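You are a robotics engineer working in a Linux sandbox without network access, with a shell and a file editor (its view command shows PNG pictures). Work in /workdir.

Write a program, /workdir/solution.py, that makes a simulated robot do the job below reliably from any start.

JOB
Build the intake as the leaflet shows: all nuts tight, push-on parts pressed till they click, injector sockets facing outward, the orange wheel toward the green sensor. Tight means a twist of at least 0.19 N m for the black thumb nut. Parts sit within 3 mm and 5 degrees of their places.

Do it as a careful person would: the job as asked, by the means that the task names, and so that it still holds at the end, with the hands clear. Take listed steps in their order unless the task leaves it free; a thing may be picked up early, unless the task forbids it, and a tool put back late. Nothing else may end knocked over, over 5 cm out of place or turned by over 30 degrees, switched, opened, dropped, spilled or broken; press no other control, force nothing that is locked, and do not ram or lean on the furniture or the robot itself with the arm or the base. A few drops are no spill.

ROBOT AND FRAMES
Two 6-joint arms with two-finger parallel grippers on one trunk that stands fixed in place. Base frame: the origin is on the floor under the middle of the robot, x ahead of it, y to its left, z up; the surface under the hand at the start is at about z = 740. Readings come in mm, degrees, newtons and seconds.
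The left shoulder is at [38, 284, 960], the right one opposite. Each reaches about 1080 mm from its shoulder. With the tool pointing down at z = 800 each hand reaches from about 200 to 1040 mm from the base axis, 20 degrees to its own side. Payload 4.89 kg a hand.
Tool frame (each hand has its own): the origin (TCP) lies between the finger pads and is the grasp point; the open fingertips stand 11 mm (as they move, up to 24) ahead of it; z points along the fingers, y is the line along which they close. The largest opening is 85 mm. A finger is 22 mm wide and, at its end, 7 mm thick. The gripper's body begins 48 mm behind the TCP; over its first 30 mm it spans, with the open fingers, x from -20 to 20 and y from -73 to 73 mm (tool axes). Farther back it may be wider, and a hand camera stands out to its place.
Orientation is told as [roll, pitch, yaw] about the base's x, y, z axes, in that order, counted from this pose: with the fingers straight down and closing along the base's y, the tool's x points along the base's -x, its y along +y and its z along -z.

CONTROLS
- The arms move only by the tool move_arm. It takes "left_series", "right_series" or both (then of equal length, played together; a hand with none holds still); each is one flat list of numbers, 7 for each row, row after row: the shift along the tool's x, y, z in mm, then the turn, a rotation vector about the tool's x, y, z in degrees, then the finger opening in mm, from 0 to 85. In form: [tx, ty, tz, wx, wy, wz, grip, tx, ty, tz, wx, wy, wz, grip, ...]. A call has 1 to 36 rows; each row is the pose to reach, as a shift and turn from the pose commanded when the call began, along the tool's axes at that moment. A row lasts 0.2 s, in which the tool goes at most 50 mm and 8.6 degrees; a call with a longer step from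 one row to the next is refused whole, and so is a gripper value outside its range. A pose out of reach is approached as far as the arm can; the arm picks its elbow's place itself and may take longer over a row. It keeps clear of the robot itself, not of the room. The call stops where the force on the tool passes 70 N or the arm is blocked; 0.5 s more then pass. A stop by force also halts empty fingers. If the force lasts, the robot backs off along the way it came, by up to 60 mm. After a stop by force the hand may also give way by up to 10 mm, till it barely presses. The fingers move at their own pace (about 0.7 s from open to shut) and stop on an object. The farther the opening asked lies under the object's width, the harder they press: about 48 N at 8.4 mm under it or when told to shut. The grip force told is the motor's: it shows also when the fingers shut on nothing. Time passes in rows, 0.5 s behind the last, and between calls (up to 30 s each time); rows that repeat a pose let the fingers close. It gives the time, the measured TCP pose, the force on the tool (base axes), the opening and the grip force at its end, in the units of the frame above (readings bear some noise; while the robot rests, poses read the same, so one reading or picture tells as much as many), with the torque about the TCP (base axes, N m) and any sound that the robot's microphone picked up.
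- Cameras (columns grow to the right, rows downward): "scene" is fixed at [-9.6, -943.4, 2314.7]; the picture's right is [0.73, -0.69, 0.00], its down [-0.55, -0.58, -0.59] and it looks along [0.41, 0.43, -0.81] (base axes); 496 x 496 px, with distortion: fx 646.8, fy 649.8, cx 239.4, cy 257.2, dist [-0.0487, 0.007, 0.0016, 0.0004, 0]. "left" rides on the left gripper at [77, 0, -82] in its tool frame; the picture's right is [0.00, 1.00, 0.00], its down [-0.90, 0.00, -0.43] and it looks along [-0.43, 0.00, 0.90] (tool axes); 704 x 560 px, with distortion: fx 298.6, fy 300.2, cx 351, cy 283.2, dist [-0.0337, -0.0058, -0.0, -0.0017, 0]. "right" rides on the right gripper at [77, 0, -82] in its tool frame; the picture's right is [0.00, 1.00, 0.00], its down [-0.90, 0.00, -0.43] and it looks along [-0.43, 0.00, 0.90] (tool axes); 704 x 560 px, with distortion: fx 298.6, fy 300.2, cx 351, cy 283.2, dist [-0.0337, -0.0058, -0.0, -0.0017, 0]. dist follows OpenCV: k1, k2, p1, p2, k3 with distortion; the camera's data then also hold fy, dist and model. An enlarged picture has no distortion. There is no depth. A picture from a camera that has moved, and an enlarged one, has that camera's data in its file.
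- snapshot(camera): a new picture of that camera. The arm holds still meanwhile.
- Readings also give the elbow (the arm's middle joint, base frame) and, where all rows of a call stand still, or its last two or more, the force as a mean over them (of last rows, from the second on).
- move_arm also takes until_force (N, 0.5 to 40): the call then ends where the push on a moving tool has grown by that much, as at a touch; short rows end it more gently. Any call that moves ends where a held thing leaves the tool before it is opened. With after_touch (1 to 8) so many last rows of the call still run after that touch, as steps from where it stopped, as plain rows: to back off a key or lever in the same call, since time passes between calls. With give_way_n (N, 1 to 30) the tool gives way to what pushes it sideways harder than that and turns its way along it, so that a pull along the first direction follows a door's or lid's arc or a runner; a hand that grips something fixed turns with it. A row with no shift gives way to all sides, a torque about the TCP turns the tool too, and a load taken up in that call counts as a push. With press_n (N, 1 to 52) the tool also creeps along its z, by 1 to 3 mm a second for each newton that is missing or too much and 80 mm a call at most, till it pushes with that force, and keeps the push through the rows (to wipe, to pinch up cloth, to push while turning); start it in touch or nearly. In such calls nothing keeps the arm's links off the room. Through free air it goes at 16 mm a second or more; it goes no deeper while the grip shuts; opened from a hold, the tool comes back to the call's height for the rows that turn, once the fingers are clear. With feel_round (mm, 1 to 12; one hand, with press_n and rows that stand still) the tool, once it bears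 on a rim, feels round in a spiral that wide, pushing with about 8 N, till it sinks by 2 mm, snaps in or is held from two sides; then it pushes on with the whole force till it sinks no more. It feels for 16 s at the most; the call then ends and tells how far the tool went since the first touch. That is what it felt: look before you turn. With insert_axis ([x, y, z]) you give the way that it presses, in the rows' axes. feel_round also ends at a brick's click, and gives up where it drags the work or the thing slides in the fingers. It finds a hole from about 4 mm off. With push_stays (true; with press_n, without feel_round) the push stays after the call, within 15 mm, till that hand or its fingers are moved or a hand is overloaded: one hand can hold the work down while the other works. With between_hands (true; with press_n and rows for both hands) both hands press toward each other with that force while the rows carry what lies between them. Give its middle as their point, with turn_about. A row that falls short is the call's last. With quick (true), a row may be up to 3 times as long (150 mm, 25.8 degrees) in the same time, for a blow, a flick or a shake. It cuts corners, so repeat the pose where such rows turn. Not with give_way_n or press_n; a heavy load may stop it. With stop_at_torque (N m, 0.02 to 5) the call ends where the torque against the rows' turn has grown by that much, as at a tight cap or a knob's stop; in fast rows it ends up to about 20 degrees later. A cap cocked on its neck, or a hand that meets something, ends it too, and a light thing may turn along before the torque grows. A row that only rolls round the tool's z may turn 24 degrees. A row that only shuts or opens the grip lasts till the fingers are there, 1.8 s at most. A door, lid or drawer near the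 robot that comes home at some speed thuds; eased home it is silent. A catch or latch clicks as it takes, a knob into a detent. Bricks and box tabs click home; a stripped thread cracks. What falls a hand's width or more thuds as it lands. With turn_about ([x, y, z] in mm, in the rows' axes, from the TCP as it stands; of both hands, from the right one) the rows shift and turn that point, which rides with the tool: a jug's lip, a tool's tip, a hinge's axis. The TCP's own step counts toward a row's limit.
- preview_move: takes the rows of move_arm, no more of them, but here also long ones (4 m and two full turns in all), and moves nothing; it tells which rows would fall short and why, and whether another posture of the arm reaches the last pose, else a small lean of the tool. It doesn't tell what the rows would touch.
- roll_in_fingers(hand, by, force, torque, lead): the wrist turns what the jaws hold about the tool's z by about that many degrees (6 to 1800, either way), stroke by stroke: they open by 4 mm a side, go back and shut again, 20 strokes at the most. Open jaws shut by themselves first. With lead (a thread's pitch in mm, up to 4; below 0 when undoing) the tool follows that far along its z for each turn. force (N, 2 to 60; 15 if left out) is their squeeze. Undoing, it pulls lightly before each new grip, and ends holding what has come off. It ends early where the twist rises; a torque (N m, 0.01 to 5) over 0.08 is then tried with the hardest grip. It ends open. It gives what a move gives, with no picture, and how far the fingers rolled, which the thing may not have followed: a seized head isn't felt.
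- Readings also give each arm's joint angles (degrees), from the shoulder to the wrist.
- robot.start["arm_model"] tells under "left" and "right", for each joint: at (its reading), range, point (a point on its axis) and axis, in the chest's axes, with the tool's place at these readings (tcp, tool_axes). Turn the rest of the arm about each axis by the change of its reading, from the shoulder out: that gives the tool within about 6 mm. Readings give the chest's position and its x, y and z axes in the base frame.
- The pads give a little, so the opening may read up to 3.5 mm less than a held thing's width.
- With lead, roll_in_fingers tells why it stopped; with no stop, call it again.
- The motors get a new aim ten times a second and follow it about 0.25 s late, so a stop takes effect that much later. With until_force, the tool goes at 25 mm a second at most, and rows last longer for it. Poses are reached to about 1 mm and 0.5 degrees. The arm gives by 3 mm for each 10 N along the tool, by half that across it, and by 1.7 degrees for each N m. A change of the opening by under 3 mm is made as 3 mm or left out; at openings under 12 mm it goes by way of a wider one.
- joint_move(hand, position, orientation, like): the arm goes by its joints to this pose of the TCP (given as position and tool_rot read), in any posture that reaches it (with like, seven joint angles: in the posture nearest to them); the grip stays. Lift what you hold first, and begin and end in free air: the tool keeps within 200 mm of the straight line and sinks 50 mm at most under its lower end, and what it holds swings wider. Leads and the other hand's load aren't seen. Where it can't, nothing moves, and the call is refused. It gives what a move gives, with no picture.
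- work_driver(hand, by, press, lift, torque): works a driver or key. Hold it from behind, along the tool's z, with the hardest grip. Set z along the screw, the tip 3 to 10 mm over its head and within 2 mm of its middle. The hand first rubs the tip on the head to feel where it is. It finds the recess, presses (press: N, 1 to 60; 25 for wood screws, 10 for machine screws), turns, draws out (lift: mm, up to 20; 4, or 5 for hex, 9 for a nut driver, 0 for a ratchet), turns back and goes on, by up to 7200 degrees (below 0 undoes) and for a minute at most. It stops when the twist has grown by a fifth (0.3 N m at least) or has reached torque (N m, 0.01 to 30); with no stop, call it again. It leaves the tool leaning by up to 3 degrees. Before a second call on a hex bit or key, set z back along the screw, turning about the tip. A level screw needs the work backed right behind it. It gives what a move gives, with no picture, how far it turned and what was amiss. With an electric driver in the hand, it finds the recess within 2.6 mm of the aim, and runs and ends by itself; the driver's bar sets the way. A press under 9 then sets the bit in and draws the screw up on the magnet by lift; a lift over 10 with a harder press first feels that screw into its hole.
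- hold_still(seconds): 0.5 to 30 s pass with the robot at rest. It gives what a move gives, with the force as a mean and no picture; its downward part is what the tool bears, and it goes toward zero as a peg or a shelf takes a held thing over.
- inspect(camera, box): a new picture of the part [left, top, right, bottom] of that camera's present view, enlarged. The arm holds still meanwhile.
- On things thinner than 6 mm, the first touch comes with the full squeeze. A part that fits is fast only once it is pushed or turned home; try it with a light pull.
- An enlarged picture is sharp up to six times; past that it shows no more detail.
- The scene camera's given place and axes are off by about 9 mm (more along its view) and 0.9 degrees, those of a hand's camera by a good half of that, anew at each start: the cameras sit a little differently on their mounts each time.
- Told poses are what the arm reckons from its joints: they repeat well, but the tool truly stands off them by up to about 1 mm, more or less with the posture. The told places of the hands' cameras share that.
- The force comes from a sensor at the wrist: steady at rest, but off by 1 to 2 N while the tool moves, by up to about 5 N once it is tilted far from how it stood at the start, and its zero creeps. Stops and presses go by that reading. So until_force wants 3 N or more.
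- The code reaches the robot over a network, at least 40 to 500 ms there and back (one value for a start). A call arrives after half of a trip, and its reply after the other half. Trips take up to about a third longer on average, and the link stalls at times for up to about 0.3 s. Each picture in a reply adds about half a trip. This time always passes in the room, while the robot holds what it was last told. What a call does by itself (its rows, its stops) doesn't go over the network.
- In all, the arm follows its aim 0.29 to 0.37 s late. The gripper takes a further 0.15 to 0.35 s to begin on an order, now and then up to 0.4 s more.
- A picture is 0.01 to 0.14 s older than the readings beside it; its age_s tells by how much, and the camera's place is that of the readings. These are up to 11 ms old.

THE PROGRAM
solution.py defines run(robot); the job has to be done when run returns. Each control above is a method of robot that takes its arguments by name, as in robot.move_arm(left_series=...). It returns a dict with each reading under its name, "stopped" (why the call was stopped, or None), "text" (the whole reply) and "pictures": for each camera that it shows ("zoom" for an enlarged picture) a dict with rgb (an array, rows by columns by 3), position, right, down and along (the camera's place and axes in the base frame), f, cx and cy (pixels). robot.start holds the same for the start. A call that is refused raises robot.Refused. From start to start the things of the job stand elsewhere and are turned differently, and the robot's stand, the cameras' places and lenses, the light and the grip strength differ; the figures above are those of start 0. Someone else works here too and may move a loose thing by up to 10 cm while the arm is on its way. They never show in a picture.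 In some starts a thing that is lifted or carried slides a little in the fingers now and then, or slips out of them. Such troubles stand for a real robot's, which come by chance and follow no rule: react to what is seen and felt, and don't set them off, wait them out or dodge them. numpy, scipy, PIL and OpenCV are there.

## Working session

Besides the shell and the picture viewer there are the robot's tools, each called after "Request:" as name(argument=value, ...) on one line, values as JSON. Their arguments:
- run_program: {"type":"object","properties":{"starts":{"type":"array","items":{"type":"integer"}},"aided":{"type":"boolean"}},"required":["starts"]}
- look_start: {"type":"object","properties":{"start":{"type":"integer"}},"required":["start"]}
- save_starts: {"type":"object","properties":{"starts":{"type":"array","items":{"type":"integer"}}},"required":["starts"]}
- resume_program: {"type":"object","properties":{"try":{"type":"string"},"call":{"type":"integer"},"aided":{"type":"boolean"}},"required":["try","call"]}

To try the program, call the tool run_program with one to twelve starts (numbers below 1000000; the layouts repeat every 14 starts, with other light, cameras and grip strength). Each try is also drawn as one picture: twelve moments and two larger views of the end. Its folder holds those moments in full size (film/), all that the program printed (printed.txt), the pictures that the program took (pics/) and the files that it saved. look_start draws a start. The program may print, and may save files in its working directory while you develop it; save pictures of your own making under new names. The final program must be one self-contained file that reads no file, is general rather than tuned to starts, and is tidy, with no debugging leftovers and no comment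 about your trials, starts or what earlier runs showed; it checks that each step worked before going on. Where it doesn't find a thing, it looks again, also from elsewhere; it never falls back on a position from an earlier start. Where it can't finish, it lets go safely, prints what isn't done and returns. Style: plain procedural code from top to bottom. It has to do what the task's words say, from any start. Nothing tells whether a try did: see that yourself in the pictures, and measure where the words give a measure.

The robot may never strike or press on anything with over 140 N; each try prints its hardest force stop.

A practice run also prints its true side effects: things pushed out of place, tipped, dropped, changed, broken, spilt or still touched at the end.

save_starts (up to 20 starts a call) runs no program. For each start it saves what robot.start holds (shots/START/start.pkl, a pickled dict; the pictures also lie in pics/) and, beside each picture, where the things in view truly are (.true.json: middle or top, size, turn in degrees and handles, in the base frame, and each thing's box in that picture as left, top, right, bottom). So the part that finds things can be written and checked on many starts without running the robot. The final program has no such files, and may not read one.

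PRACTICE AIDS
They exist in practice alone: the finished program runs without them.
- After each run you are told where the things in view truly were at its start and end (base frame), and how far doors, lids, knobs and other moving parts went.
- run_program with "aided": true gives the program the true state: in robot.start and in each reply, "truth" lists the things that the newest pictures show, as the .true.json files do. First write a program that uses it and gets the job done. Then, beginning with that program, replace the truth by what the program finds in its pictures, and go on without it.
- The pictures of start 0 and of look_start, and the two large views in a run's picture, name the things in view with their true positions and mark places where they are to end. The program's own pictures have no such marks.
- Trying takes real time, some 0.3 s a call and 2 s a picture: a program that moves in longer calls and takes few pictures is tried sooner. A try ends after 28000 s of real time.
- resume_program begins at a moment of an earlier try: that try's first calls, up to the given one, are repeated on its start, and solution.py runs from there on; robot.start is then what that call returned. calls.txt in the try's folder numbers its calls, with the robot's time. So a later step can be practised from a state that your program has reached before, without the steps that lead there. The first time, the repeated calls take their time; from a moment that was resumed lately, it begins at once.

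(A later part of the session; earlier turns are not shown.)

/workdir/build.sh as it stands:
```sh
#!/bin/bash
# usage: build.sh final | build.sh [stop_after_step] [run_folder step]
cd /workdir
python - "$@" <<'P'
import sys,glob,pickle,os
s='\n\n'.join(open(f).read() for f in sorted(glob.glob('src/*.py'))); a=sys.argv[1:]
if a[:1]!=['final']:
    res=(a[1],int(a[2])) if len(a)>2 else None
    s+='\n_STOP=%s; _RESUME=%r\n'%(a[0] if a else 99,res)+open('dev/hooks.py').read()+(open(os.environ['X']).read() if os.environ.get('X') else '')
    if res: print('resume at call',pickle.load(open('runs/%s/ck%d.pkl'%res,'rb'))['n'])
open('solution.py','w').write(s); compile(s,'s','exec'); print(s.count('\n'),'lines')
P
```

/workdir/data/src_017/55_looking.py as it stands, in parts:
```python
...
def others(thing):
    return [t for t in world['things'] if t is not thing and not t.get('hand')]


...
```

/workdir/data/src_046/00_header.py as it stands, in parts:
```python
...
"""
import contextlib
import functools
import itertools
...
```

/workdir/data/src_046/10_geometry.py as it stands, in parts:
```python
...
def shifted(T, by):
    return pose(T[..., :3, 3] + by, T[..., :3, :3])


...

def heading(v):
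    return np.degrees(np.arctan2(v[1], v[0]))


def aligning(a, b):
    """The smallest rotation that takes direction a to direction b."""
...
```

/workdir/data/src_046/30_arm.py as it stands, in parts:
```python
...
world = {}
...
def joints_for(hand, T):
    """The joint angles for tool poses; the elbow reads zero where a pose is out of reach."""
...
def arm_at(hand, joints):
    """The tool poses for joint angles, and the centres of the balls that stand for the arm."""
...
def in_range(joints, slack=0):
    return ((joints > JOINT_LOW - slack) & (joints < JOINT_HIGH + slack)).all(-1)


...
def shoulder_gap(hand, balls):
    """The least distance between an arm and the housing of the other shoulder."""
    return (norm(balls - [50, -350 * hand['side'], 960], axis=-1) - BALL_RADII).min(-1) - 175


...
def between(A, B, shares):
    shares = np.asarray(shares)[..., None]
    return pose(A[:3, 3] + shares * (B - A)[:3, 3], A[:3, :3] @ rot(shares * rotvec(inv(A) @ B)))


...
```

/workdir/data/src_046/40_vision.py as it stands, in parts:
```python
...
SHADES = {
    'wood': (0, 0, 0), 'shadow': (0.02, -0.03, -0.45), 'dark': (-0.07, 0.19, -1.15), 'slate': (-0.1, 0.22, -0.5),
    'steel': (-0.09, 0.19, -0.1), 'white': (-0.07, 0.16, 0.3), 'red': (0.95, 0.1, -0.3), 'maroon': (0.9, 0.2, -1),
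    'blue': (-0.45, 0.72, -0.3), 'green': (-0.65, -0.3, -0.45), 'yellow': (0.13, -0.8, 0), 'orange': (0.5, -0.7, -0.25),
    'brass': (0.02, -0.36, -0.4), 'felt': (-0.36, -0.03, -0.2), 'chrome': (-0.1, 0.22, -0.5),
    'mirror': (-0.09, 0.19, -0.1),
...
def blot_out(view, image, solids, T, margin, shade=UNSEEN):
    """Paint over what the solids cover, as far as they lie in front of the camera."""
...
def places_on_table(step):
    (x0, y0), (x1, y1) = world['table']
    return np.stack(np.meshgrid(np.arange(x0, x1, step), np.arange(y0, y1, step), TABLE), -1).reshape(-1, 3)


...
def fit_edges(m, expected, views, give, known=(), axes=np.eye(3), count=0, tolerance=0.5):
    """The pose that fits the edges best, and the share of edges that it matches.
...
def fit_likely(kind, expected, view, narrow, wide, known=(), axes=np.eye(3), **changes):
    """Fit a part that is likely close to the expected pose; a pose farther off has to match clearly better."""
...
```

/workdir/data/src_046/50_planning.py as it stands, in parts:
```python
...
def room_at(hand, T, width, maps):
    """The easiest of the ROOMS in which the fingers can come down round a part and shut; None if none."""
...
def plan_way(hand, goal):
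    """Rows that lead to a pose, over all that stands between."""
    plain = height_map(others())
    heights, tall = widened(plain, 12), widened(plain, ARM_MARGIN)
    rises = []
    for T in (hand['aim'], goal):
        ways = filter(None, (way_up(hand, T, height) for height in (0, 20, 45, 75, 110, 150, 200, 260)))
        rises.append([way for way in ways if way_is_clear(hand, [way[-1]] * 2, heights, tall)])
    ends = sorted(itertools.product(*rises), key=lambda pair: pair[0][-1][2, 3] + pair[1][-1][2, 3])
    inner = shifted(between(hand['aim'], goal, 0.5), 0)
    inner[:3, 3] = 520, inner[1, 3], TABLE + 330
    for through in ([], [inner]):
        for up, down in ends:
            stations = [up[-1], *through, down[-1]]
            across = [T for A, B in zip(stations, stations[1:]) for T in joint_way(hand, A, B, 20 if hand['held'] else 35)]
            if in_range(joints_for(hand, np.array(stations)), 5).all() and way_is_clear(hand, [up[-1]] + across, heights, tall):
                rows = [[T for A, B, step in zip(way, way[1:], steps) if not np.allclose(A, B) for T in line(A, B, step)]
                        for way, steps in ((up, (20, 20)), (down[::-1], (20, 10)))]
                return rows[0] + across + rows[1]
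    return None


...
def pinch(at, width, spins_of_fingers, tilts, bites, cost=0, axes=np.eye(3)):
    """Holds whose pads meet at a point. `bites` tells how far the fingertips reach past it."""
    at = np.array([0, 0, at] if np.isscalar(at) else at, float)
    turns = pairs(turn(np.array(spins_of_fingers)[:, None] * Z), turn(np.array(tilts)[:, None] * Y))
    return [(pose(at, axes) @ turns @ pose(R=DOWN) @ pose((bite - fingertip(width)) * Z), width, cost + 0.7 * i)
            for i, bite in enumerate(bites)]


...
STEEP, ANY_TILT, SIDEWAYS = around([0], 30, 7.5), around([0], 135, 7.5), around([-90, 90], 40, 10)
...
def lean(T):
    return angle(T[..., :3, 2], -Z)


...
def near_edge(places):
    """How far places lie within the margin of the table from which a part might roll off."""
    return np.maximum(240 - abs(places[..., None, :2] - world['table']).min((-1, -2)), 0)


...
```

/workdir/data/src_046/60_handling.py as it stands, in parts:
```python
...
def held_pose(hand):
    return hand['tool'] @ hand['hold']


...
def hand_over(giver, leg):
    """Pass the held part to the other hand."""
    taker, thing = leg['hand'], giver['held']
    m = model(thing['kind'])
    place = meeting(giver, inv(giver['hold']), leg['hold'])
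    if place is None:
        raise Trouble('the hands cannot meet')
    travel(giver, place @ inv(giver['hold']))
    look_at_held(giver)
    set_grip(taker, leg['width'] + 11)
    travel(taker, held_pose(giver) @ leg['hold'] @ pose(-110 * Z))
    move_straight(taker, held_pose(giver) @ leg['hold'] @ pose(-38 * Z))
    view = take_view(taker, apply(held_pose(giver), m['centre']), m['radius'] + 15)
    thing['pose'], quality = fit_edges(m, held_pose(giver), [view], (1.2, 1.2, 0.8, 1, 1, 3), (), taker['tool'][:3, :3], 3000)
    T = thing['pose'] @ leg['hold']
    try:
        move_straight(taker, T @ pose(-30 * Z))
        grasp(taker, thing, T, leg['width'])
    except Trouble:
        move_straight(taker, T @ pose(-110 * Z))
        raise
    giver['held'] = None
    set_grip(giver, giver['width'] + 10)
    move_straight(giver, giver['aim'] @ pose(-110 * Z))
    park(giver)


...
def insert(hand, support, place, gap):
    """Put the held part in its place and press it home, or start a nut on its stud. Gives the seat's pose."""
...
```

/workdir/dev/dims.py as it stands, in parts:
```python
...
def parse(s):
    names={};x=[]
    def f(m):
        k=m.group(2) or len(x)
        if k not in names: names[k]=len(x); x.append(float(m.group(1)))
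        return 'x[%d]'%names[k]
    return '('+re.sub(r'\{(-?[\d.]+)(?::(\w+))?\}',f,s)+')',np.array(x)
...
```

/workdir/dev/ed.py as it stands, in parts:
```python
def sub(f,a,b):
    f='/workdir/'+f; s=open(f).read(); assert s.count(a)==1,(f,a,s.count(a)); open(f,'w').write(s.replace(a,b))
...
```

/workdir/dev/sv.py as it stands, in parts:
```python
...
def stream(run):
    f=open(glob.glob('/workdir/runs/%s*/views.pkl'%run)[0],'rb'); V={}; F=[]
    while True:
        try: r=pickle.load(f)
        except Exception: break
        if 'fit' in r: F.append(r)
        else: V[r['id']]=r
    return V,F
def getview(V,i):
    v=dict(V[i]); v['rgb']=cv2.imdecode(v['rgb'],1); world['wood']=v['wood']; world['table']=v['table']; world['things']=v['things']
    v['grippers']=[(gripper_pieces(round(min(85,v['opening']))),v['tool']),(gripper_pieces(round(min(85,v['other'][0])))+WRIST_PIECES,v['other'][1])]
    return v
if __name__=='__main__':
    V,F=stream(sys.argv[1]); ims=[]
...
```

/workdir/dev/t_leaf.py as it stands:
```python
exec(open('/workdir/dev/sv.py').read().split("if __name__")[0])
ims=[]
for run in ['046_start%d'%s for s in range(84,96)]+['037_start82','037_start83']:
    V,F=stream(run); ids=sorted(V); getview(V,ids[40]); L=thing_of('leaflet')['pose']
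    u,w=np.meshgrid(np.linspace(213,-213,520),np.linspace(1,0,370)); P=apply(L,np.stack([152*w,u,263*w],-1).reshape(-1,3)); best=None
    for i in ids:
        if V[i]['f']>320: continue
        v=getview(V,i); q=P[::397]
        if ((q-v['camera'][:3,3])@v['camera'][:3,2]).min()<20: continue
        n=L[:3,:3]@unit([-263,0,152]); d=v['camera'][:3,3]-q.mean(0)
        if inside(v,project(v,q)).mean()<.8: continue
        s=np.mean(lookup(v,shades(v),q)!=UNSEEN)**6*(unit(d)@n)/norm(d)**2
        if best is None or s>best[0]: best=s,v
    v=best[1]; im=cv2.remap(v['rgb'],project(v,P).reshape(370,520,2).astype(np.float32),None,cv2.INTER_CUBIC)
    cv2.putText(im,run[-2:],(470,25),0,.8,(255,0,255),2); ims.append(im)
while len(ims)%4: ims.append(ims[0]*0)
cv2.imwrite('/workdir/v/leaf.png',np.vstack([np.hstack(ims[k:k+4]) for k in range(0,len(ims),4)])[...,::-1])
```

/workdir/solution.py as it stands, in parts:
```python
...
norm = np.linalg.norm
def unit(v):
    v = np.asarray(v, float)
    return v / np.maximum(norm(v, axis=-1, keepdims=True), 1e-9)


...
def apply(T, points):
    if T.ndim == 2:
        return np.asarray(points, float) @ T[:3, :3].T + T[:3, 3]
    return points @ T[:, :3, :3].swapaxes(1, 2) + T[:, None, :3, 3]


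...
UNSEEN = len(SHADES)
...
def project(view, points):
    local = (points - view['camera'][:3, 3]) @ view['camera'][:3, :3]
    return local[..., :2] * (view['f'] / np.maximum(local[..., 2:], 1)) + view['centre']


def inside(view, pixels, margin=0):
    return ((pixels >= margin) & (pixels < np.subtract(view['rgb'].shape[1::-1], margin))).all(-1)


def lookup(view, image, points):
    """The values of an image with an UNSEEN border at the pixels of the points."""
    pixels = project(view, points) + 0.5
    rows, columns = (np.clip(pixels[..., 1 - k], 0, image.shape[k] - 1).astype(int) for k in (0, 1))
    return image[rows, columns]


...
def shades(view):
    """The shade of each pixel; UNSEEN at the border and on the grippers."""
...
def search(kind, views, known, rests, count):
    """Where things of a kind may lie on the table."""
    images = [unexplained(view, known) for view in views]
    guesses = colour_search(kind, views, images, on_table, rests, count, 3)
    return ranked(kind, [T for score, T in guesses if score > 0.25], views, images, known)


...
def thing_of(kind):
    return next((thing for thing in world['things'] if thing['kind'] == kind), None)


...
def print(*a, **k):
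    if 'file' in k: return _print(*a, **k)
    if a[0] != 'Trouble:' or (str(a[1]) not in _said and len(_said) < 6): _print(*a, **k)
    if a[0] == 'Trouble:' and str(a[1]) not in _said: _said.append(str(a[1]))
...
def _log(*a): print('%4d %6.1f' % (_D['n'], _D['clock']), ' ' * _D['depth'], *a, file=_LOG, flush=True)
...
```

View /workdir/v/leaf.png

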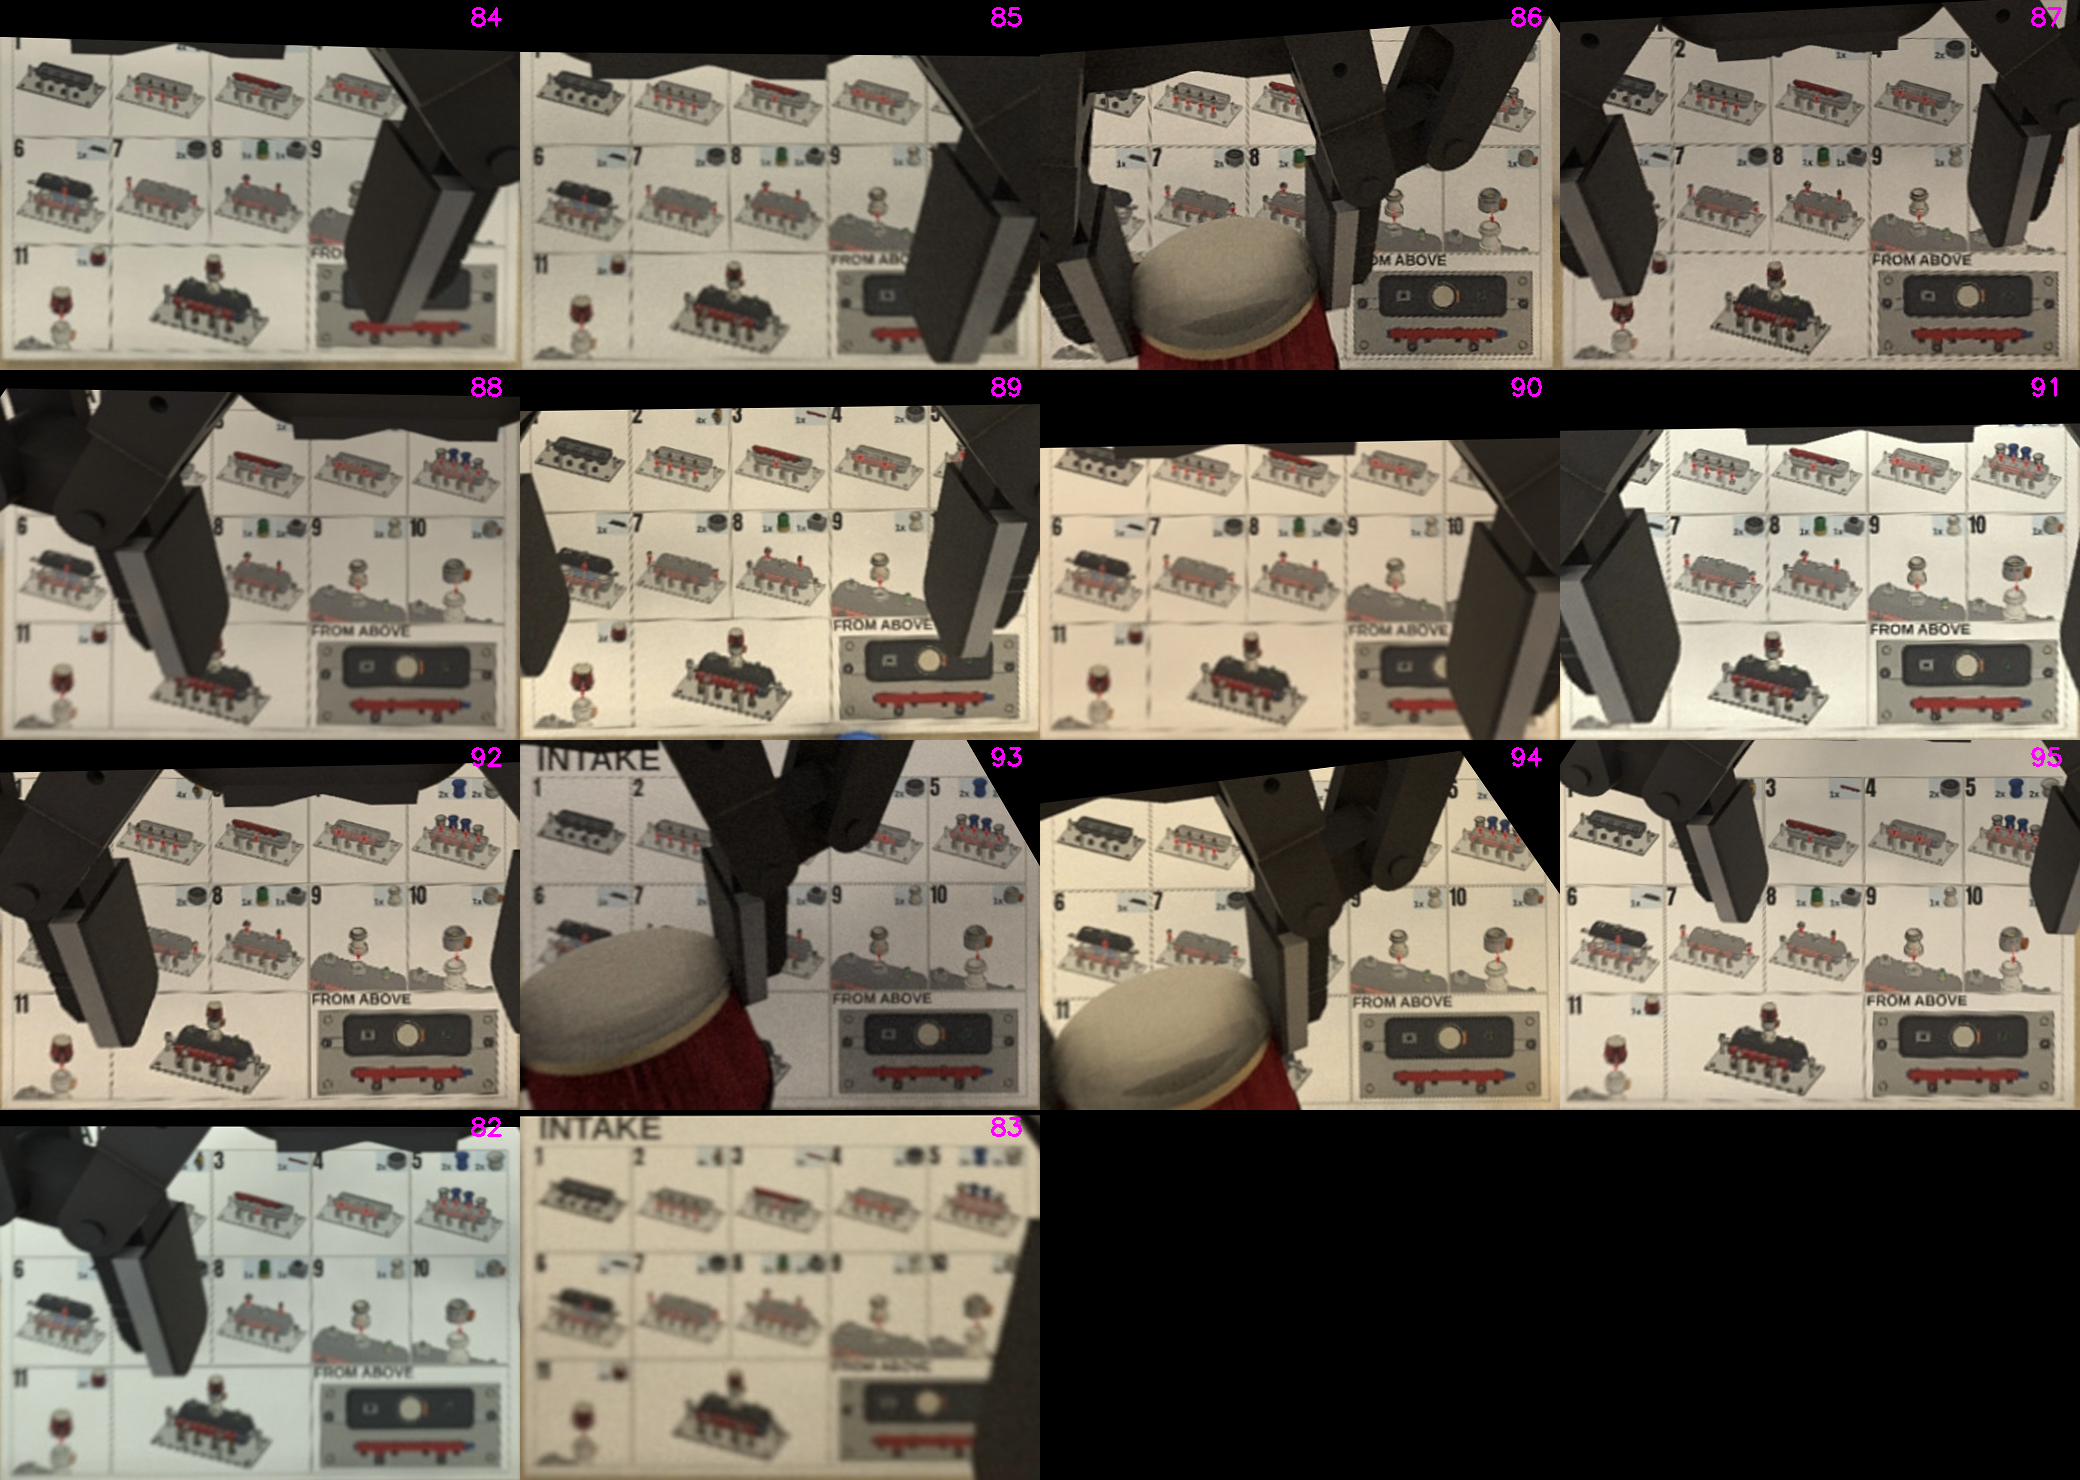

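```bash
cd /workdir && sed -e 's/np.linspace(213,-213,520),np.linspace(1,0,370)/np.linspace(-120,-213,260),np.linspace(.92,.6,260)/; s/reshape(370,520,2)/reshape(260,260,2)/; s/(470,25)/(5,250)/; s/%4/%7/; s/k+4/k+7/; s/len(ims),4/len(ims),7/; s/<.8: continue/<.99: continue/' dev/t_leaf.py > dev/t_leaf5.py && python dev/t_leaf5.py
./build.sh final && python - <<'P'
import ast,re,collections,builtins
s=open('/workdir/solution.py').read(); t=ast.parse(s)
loads=collections.Counter(n.id for n in ast.walk(t) if isinstance(n,ast.Name) and isinstance(n.ctx,ast.Load))
top=[n.name for n in t.body if isinstance(n,(ast.FunctionDef,ast.ClassDef))]+[x.id for n in t.body if isinstance(n,ast.Assign) for tg in n.targets for x in ast.walk(tg) if isinstance(x,ast.Name) and isinstance(x.ctx,ast.Store)]
print('unused top',[n for n in top if not loads[n]])
for f in t.body:
    if isinstance(f,ast.FunctionDef):
        st={n.id for n in ast.walk(f) if isinstance(n,ast.Name) and isinstance(n.ctx,ast.Store)}|{a.arg for n in ast.walk(f) if isinstance(n,ast.arguments) for a in n.args+[x for x in (n.vararg,n.kwarg) if x]}|{n.name for n in ast.walk(f) if isinstance(n,ast.ExceptHandler)}
        ld={n.id for n in ast.walk(f) if isinstance(n,ast.Name) and isinstance(n.ctx,ast.Load)}
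        u=st-ld-{'_',None}; und=ld-st-set(top)-set(dir(builtins))-{'np','cv2','Rotation','functools','itertools','contextlib'}
        if u or und: print(f.name,'unused',u,'undefined',und)
print('imports',{m:loads[m] for m in ('contextlib','functools','itertools','cv2','Rotation')})
print('long',[(i+1,len(l)) for i,l in enumerate(s.split('\n')) if len(l)>130])
print([l for l in s.split('\n') if re.search(r'open\(|truth|pickle|print\(|start \d|TODO',l)])
P
```

```text
2170 lines
unused top ['heading', 'run']
look_for unused {'x1'} undefined set()
hand_over unused {'quality'} undefined set()
imports {'contextlib': 0, 'functools': 4, 'itertools': 4, 'cv2': 28, 'Rotation': 5}
long [(450, 139), (640, 132), (1183, 131), (1234, 138), (1246, 131), (1266, 140), (1405, 132), (1675, 133), (1927, 134)]
['def footprint(thing):', '        for cells, tops in footprint(thing):', "            print('Trouble:', trouble)", "    print('Not done: ' + ', '.join(step[0] for step in steps_left()) if steps_left() else 'The intake is built.')"]Traceback (most recent call last):
  File "/workdir/dev/t_leaf5.py", line 14, in <module>
    v=best[1]; im=cv2.remap(v['rgb'],project(v,P).reshape(260,260,2).astype(np.float32),None,cv2.INTER_CUBIC)
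      ~~~~^^^
TypeError: 'NoneType' object is not subscriptable
```

View /workdir/v/leaf.png

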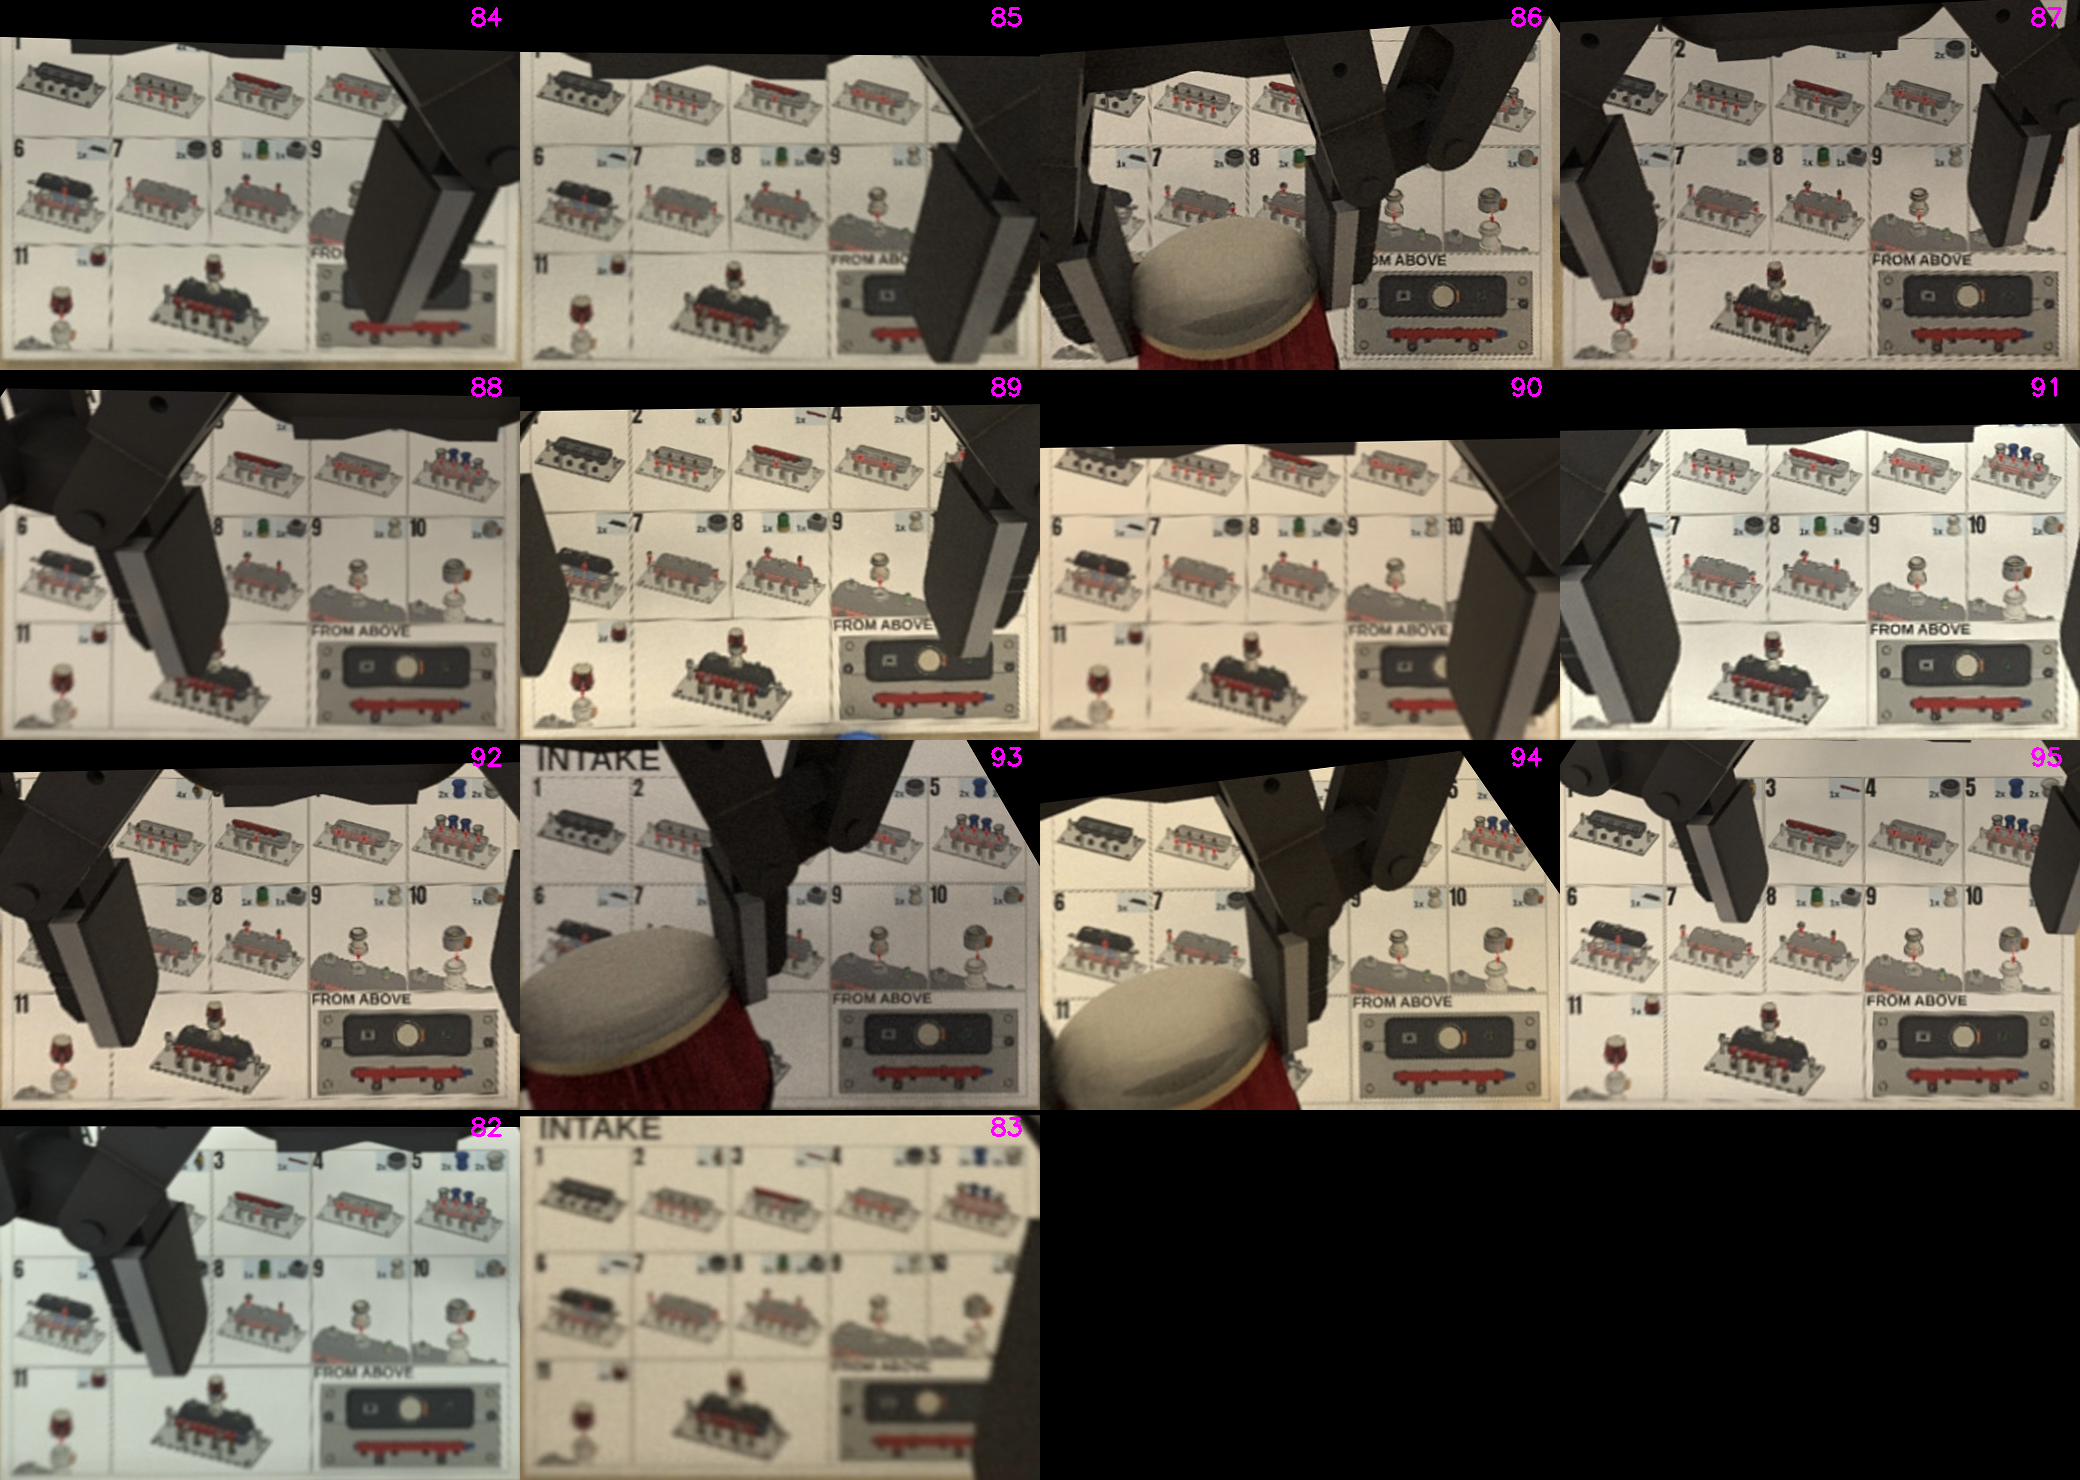

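```bash
cd /workdir && cat > dev/t_leaf5.py <<'P'
exec(open('/workdir/dev/sv.py').read().split("if __name__")[0])
import os
ims=[]
runs=sorted((os.path.basename(os.path.dirname(p)) for p in glob.glob('/workdir/runs/0[234]*/views.pkl')),reverse=True)
for lay in range(14):
    best=None
    for run in [r for r in runs if int(r.split('start')[1])%14==lay][:5]:
        V,F=stream(run); ids=sorted(V)
        if len(ids)<60: continue
        getview(V,ids[40])
        if not thing_of('leaflet'): continue
        L=thing_of('leaflet')['pose']; u,w=np.meshgrid(np.linspace(-120,-213,220),np.linspace(.9,.6,220)); P=apply(L,np.stack([152*w,u,263*w],-1).reshape(-1,3)); q=P[::397]
        for i in ids:
            v=V[i]
            if v['f']>320 or ((q-v['camera'][:3,3])@v['camera'][:3,2]).min()<20: continue
            v=getview(V,i)
            if inside(v,project(v,q)).mean()<.7: continue
            n=L[:3,:3]@unit([-263,0,152]); d=v['camera'][:3,3]-q.mean(0)
            s=np.mean(lookup(v,shades(v),q)!=UNSEEN)**8*(unit(d)@n)/norm(d)**2
            if best is None or s>best[0]: best=s,v,P
    im=cv2.remap(best[1]['rgb'],project(best[1],best[2]).reshape(220,220,2).astype(np.float32),None,cv2.INTER_CUBIC) if best else np.zeros((220,220,3),np.uint8)
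    cv2.putText(im,str(lay),(5,212),0,.7,(255,0,255),2); ims.append(im)
cv2.imwrite('/workdir/v/leaf5.png',np.vstack([np.hstack(ims[k:k+7]) for k in (0,7)])[...,::-1])
P
python dev/t_leaf5.py; grep -n "heading" dev/lib.py dev/sv.py | head -3; for n in 450 640 1183 1234 1246 1266 1405 1675 1927; do sed -n ${n}p solution.py; done
```

```text
                    squeeze=reply[name + '_grip_force'], force=np.array(reply.get(name + '_mean force') or reply[name + '_contact_force']))
            blot_out(view, large if piece['radius'] > 60 else small, [piece], thing['pose'], 1, list(SHADES).index(piece['colour']))
    + pinch(9, 17, np.arange(0, 360, 7.5), SIDEWAYS, (5.5, 3.5)) + pinch(12, 17, np.arange(0, 360, 7.5), SIDEWAYS, (5.5, 3.5), 0.3)
        a, b = (points[under_pads & (z < -2.5) & (abs(y - face) < 0.6) & (side * facing > 0.93)] for face, side in ((low, -1), (high, 1)))
    fine = in_range(joints) & in_range(joints_for(hand, shifted(T, rise * Z))) & (shoulder_gap(hand, arm_at(hand, joints)[1]) > 30)
    rooms = [(i, room_at(hand, T[i], widths[i], maps)) for i in np.flatnonzero((cost < np.inf) & (lean(T) < 63) & (abs(T[:, 2, 1]) < 0.62))]
            for leg in sorted(fresh, key=lambda leg: leg['cost'] - 10 * leg['goal'][2, 2] + near_edge(leg['goal'][:3, 3]) / 40)[:8]:
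            moved = [item for item in search_near(thing, [wide], known, 130) if not same_pose(kind, item[2], thing['pose'], 20, 181)]
            thing['pose'], quality = fit_likely('nut', thing['pose'], view, (0.5, 0.5, 1.5, 0.5, 0.5), (1, 1, 3, 2, 2), others(thing))
```

View /workdir/v/leaf5.png

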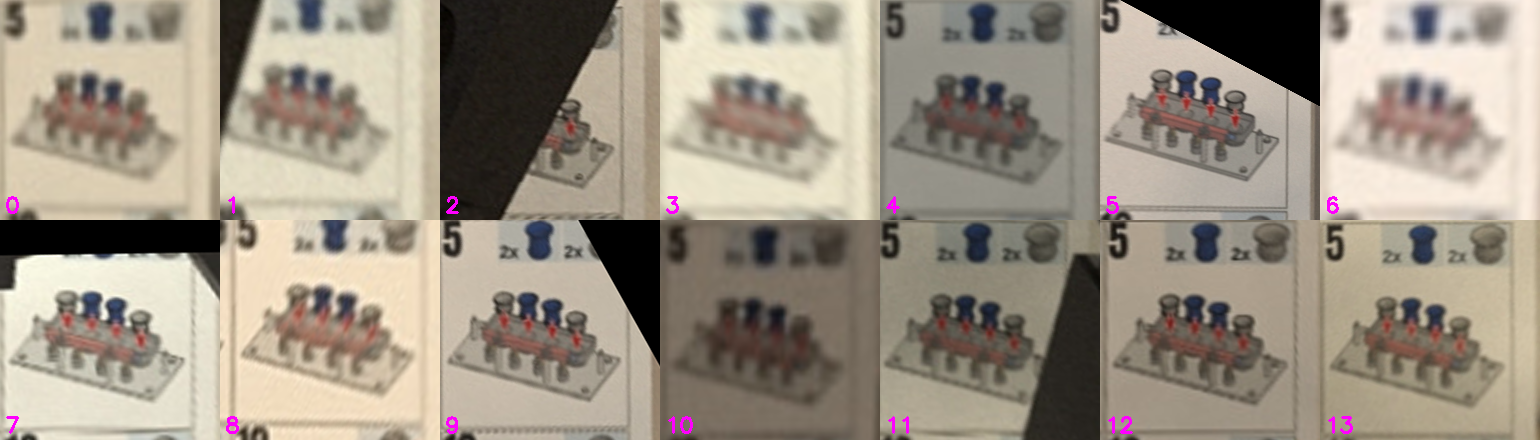

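```bash
cd /workdir && python - <<'P'
import sys; sys.path.insert(0,'dev')
from ed import *
sub('src/00_header.py','import contextlib\n','')
sub('src/10_geometry.py','''def heading(v):
    return np.degrees(np.arctan2(v[1], v[0]))


''','')
sub('src/55_looking.py','''    (x0, y0), (x1, y1) = world['table']
    wanted''','''    (x0, y0), (_, y1) = world['table']
    wanted''')
sub('src/60_handling.py',"""    thing['pose'], quality = fit_edges(m, held_pose(giver), [view], (1.2, 1.2, 0.8, 1, 1, 3), (), taker['tool'][:3, :3], 3000)
""","""    thing['pose'] = fit_edges(m, held_pose(giver), [view], (1.2, 1.2, 0.8, 1, 1, 3), (), taker['tool'][:3, :3], 3000)[0]
""")
sub('src/50_planning.py',"inner = shifted(between(hand['aim'], goal, 0.5), 0)","inner = between(hand['aim'], goal, 0.5)")
sub('src/30_arm.py',"""                    squeeze=reply[name + '_grip_force'], force=np.array(""","""                    squeeze=reply[name + '_grip_force'],
                    force=np.array(""")
sub('src/40_vision.py',"""            blot_out(view, large if piece['radius'] > 60 else small, [piece], thing['pose'], 1, list(SHADES).index(piece['colour']))
""","""            layer = large if piece['radius'] > 60 else small
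            blot_out(view, layer, [piece], thing['pose'], 1, list(SHADES).index(piece['colour']))
""")
sub('src/50_planning.py',"""    + pinch(9, 17, np.arange(0, 360, 7.5), SIDEWAYS, (5.5, 3.5)) + pinch(12,""","""    + pinch(9, 17, np.arange(0, 360, 7.5), SIDEWAYS, (5.5, 3.5))
    + pinch(12,""")
sub('src/50_planning.py',"""(side * facing > 0.93)] for face, side""","""(side * facing > 0.93)]
                for face, side""")
sub('src/50_planning.py',"""    fine = in_range(joints) & in_range(joints_for(hand, shifted(T, rise * Z))) & (shoulder_gap(hand, arm_at(hand, joints)[1]) > 30)
""","""    fine = in_range(joints) & in_range(joints_for(hand, shifted(T, rise * Z)))
    fine &= shoulder_gap(hand, arm_at(hand, joints)[1]) > 30
""")
sub('src/50_planning.py',"""    rooms = [(i, room_at(hand, T[i], widths[i], maps)) for i in np.flatnonzero((cost < np.inf) & (lean(T) < 63) & (abs(T[:, 2, 1]) < 0.62))]
""","""    possible = np.flatnonzero((cost < np.inf) & (lean(T) < 63) & (abs(T[:, 2, 1]) < 0.62))
    rooms = [(i, room_at(hand, T[i], widths[i], maps)) for i in possible]
""")
sub('src/50_planning.py',"""            for leg in sorted(fresh, key=lambda leg: leg['cost'] - 10 * leg['goal'][2, 2] + near_edge(leg['goal'][:3, 3]) / 40)[:8]:
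""","""            fresh.sort(key=lambda leg: leg['cost'] - 10 * leg['goal'][2, 2] + near_edge(leg['goal'][:3, 3]) / 40)
            for leg in fresh[:8]:
""")
sub('src/55_looking.py',"""[wide], known, 130) if not same_pose""","""[wide], known, 130)
                     if not same_pose""")
sub('src/60_handling.py',"""            thing['pose'], quality = fit_likely('nut', thing['pose'], view, (0.5, 0.5, 1.5, 0.5, 0.5), (1, 1, 3, 2, 2), others(thing))
""","""            narrow, wide = (0.5, 0.5, 1.5, 0.5, 0.5), (1, 1, 3, 2, 2)
            thing['pose'], quality = fit_likely('nut', thing['pose'], view, narrow, wide, others(thing))
""")
P
diff -r data/src_046 src | grep -c '^[<>]'; ./build.sh final && python dev/t_gs.py && grep -c "DEV HOOKS\|_log(" solution.py; awk 'length>130' solution.py | wc -l; head -22 solution.py; tail -12 solution.py; md5sum solution.py; cp solution.py data/final_047.py
```

```text
38
2174 lines
[735.85 181.32 858.14] (False, np.float64(90.00000000000001), np.float64(22.500000000000004), np.float64(5.837901516485351)) 2.131038714
[ 728.7  -139.51  753.69] (False, np.float64(90.00000000000001), np.float64(15.000000000000018), np.float64(5.098956737580786)) 1.2766650410000002
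0
0
"""Build the intake as its leaflet shows.

The hand cameras find each part by its colours and measure it by its edges. A planner chooses the
hand and the hold, if need be by way of the other hand or the table. Each part is lined up with its
seat by sight, pressed or screwed home by force, and looked at again once it is let go.
Lengths are in mm and angles in degrees; a pose is a 4 x 4 matrix.
"""
import functools
import itertools

import cv2
import numpy as np
from scipy.spatial.transform import Rotation

TABLE = 740.0



# ---------------------------------------------------------------- geometry

X, Y, Z = np.eye(3)
inv = np.linalg.inv
        hand.update({'aim': hand['tool'], 'told mount': inv(hand['tool']) @ told_camera(hand['lens'])})


def run(robot):
    cv2.setNumThreads(1)
    set_up(robot)
    if keep_trying(get_ready):
        for _ in range(2 * len(STEPS)):
            if not steps_left() or not keep_trying(do_next_step):
                break
    keep_trying(clear_hands)
    print('Not done: ' + ', '.join(step[0] for step in steps_left()) if steps_left() else 'The intake is built.')
4ee19d025ea93f21872d08bd484c52fe  solution.py
```

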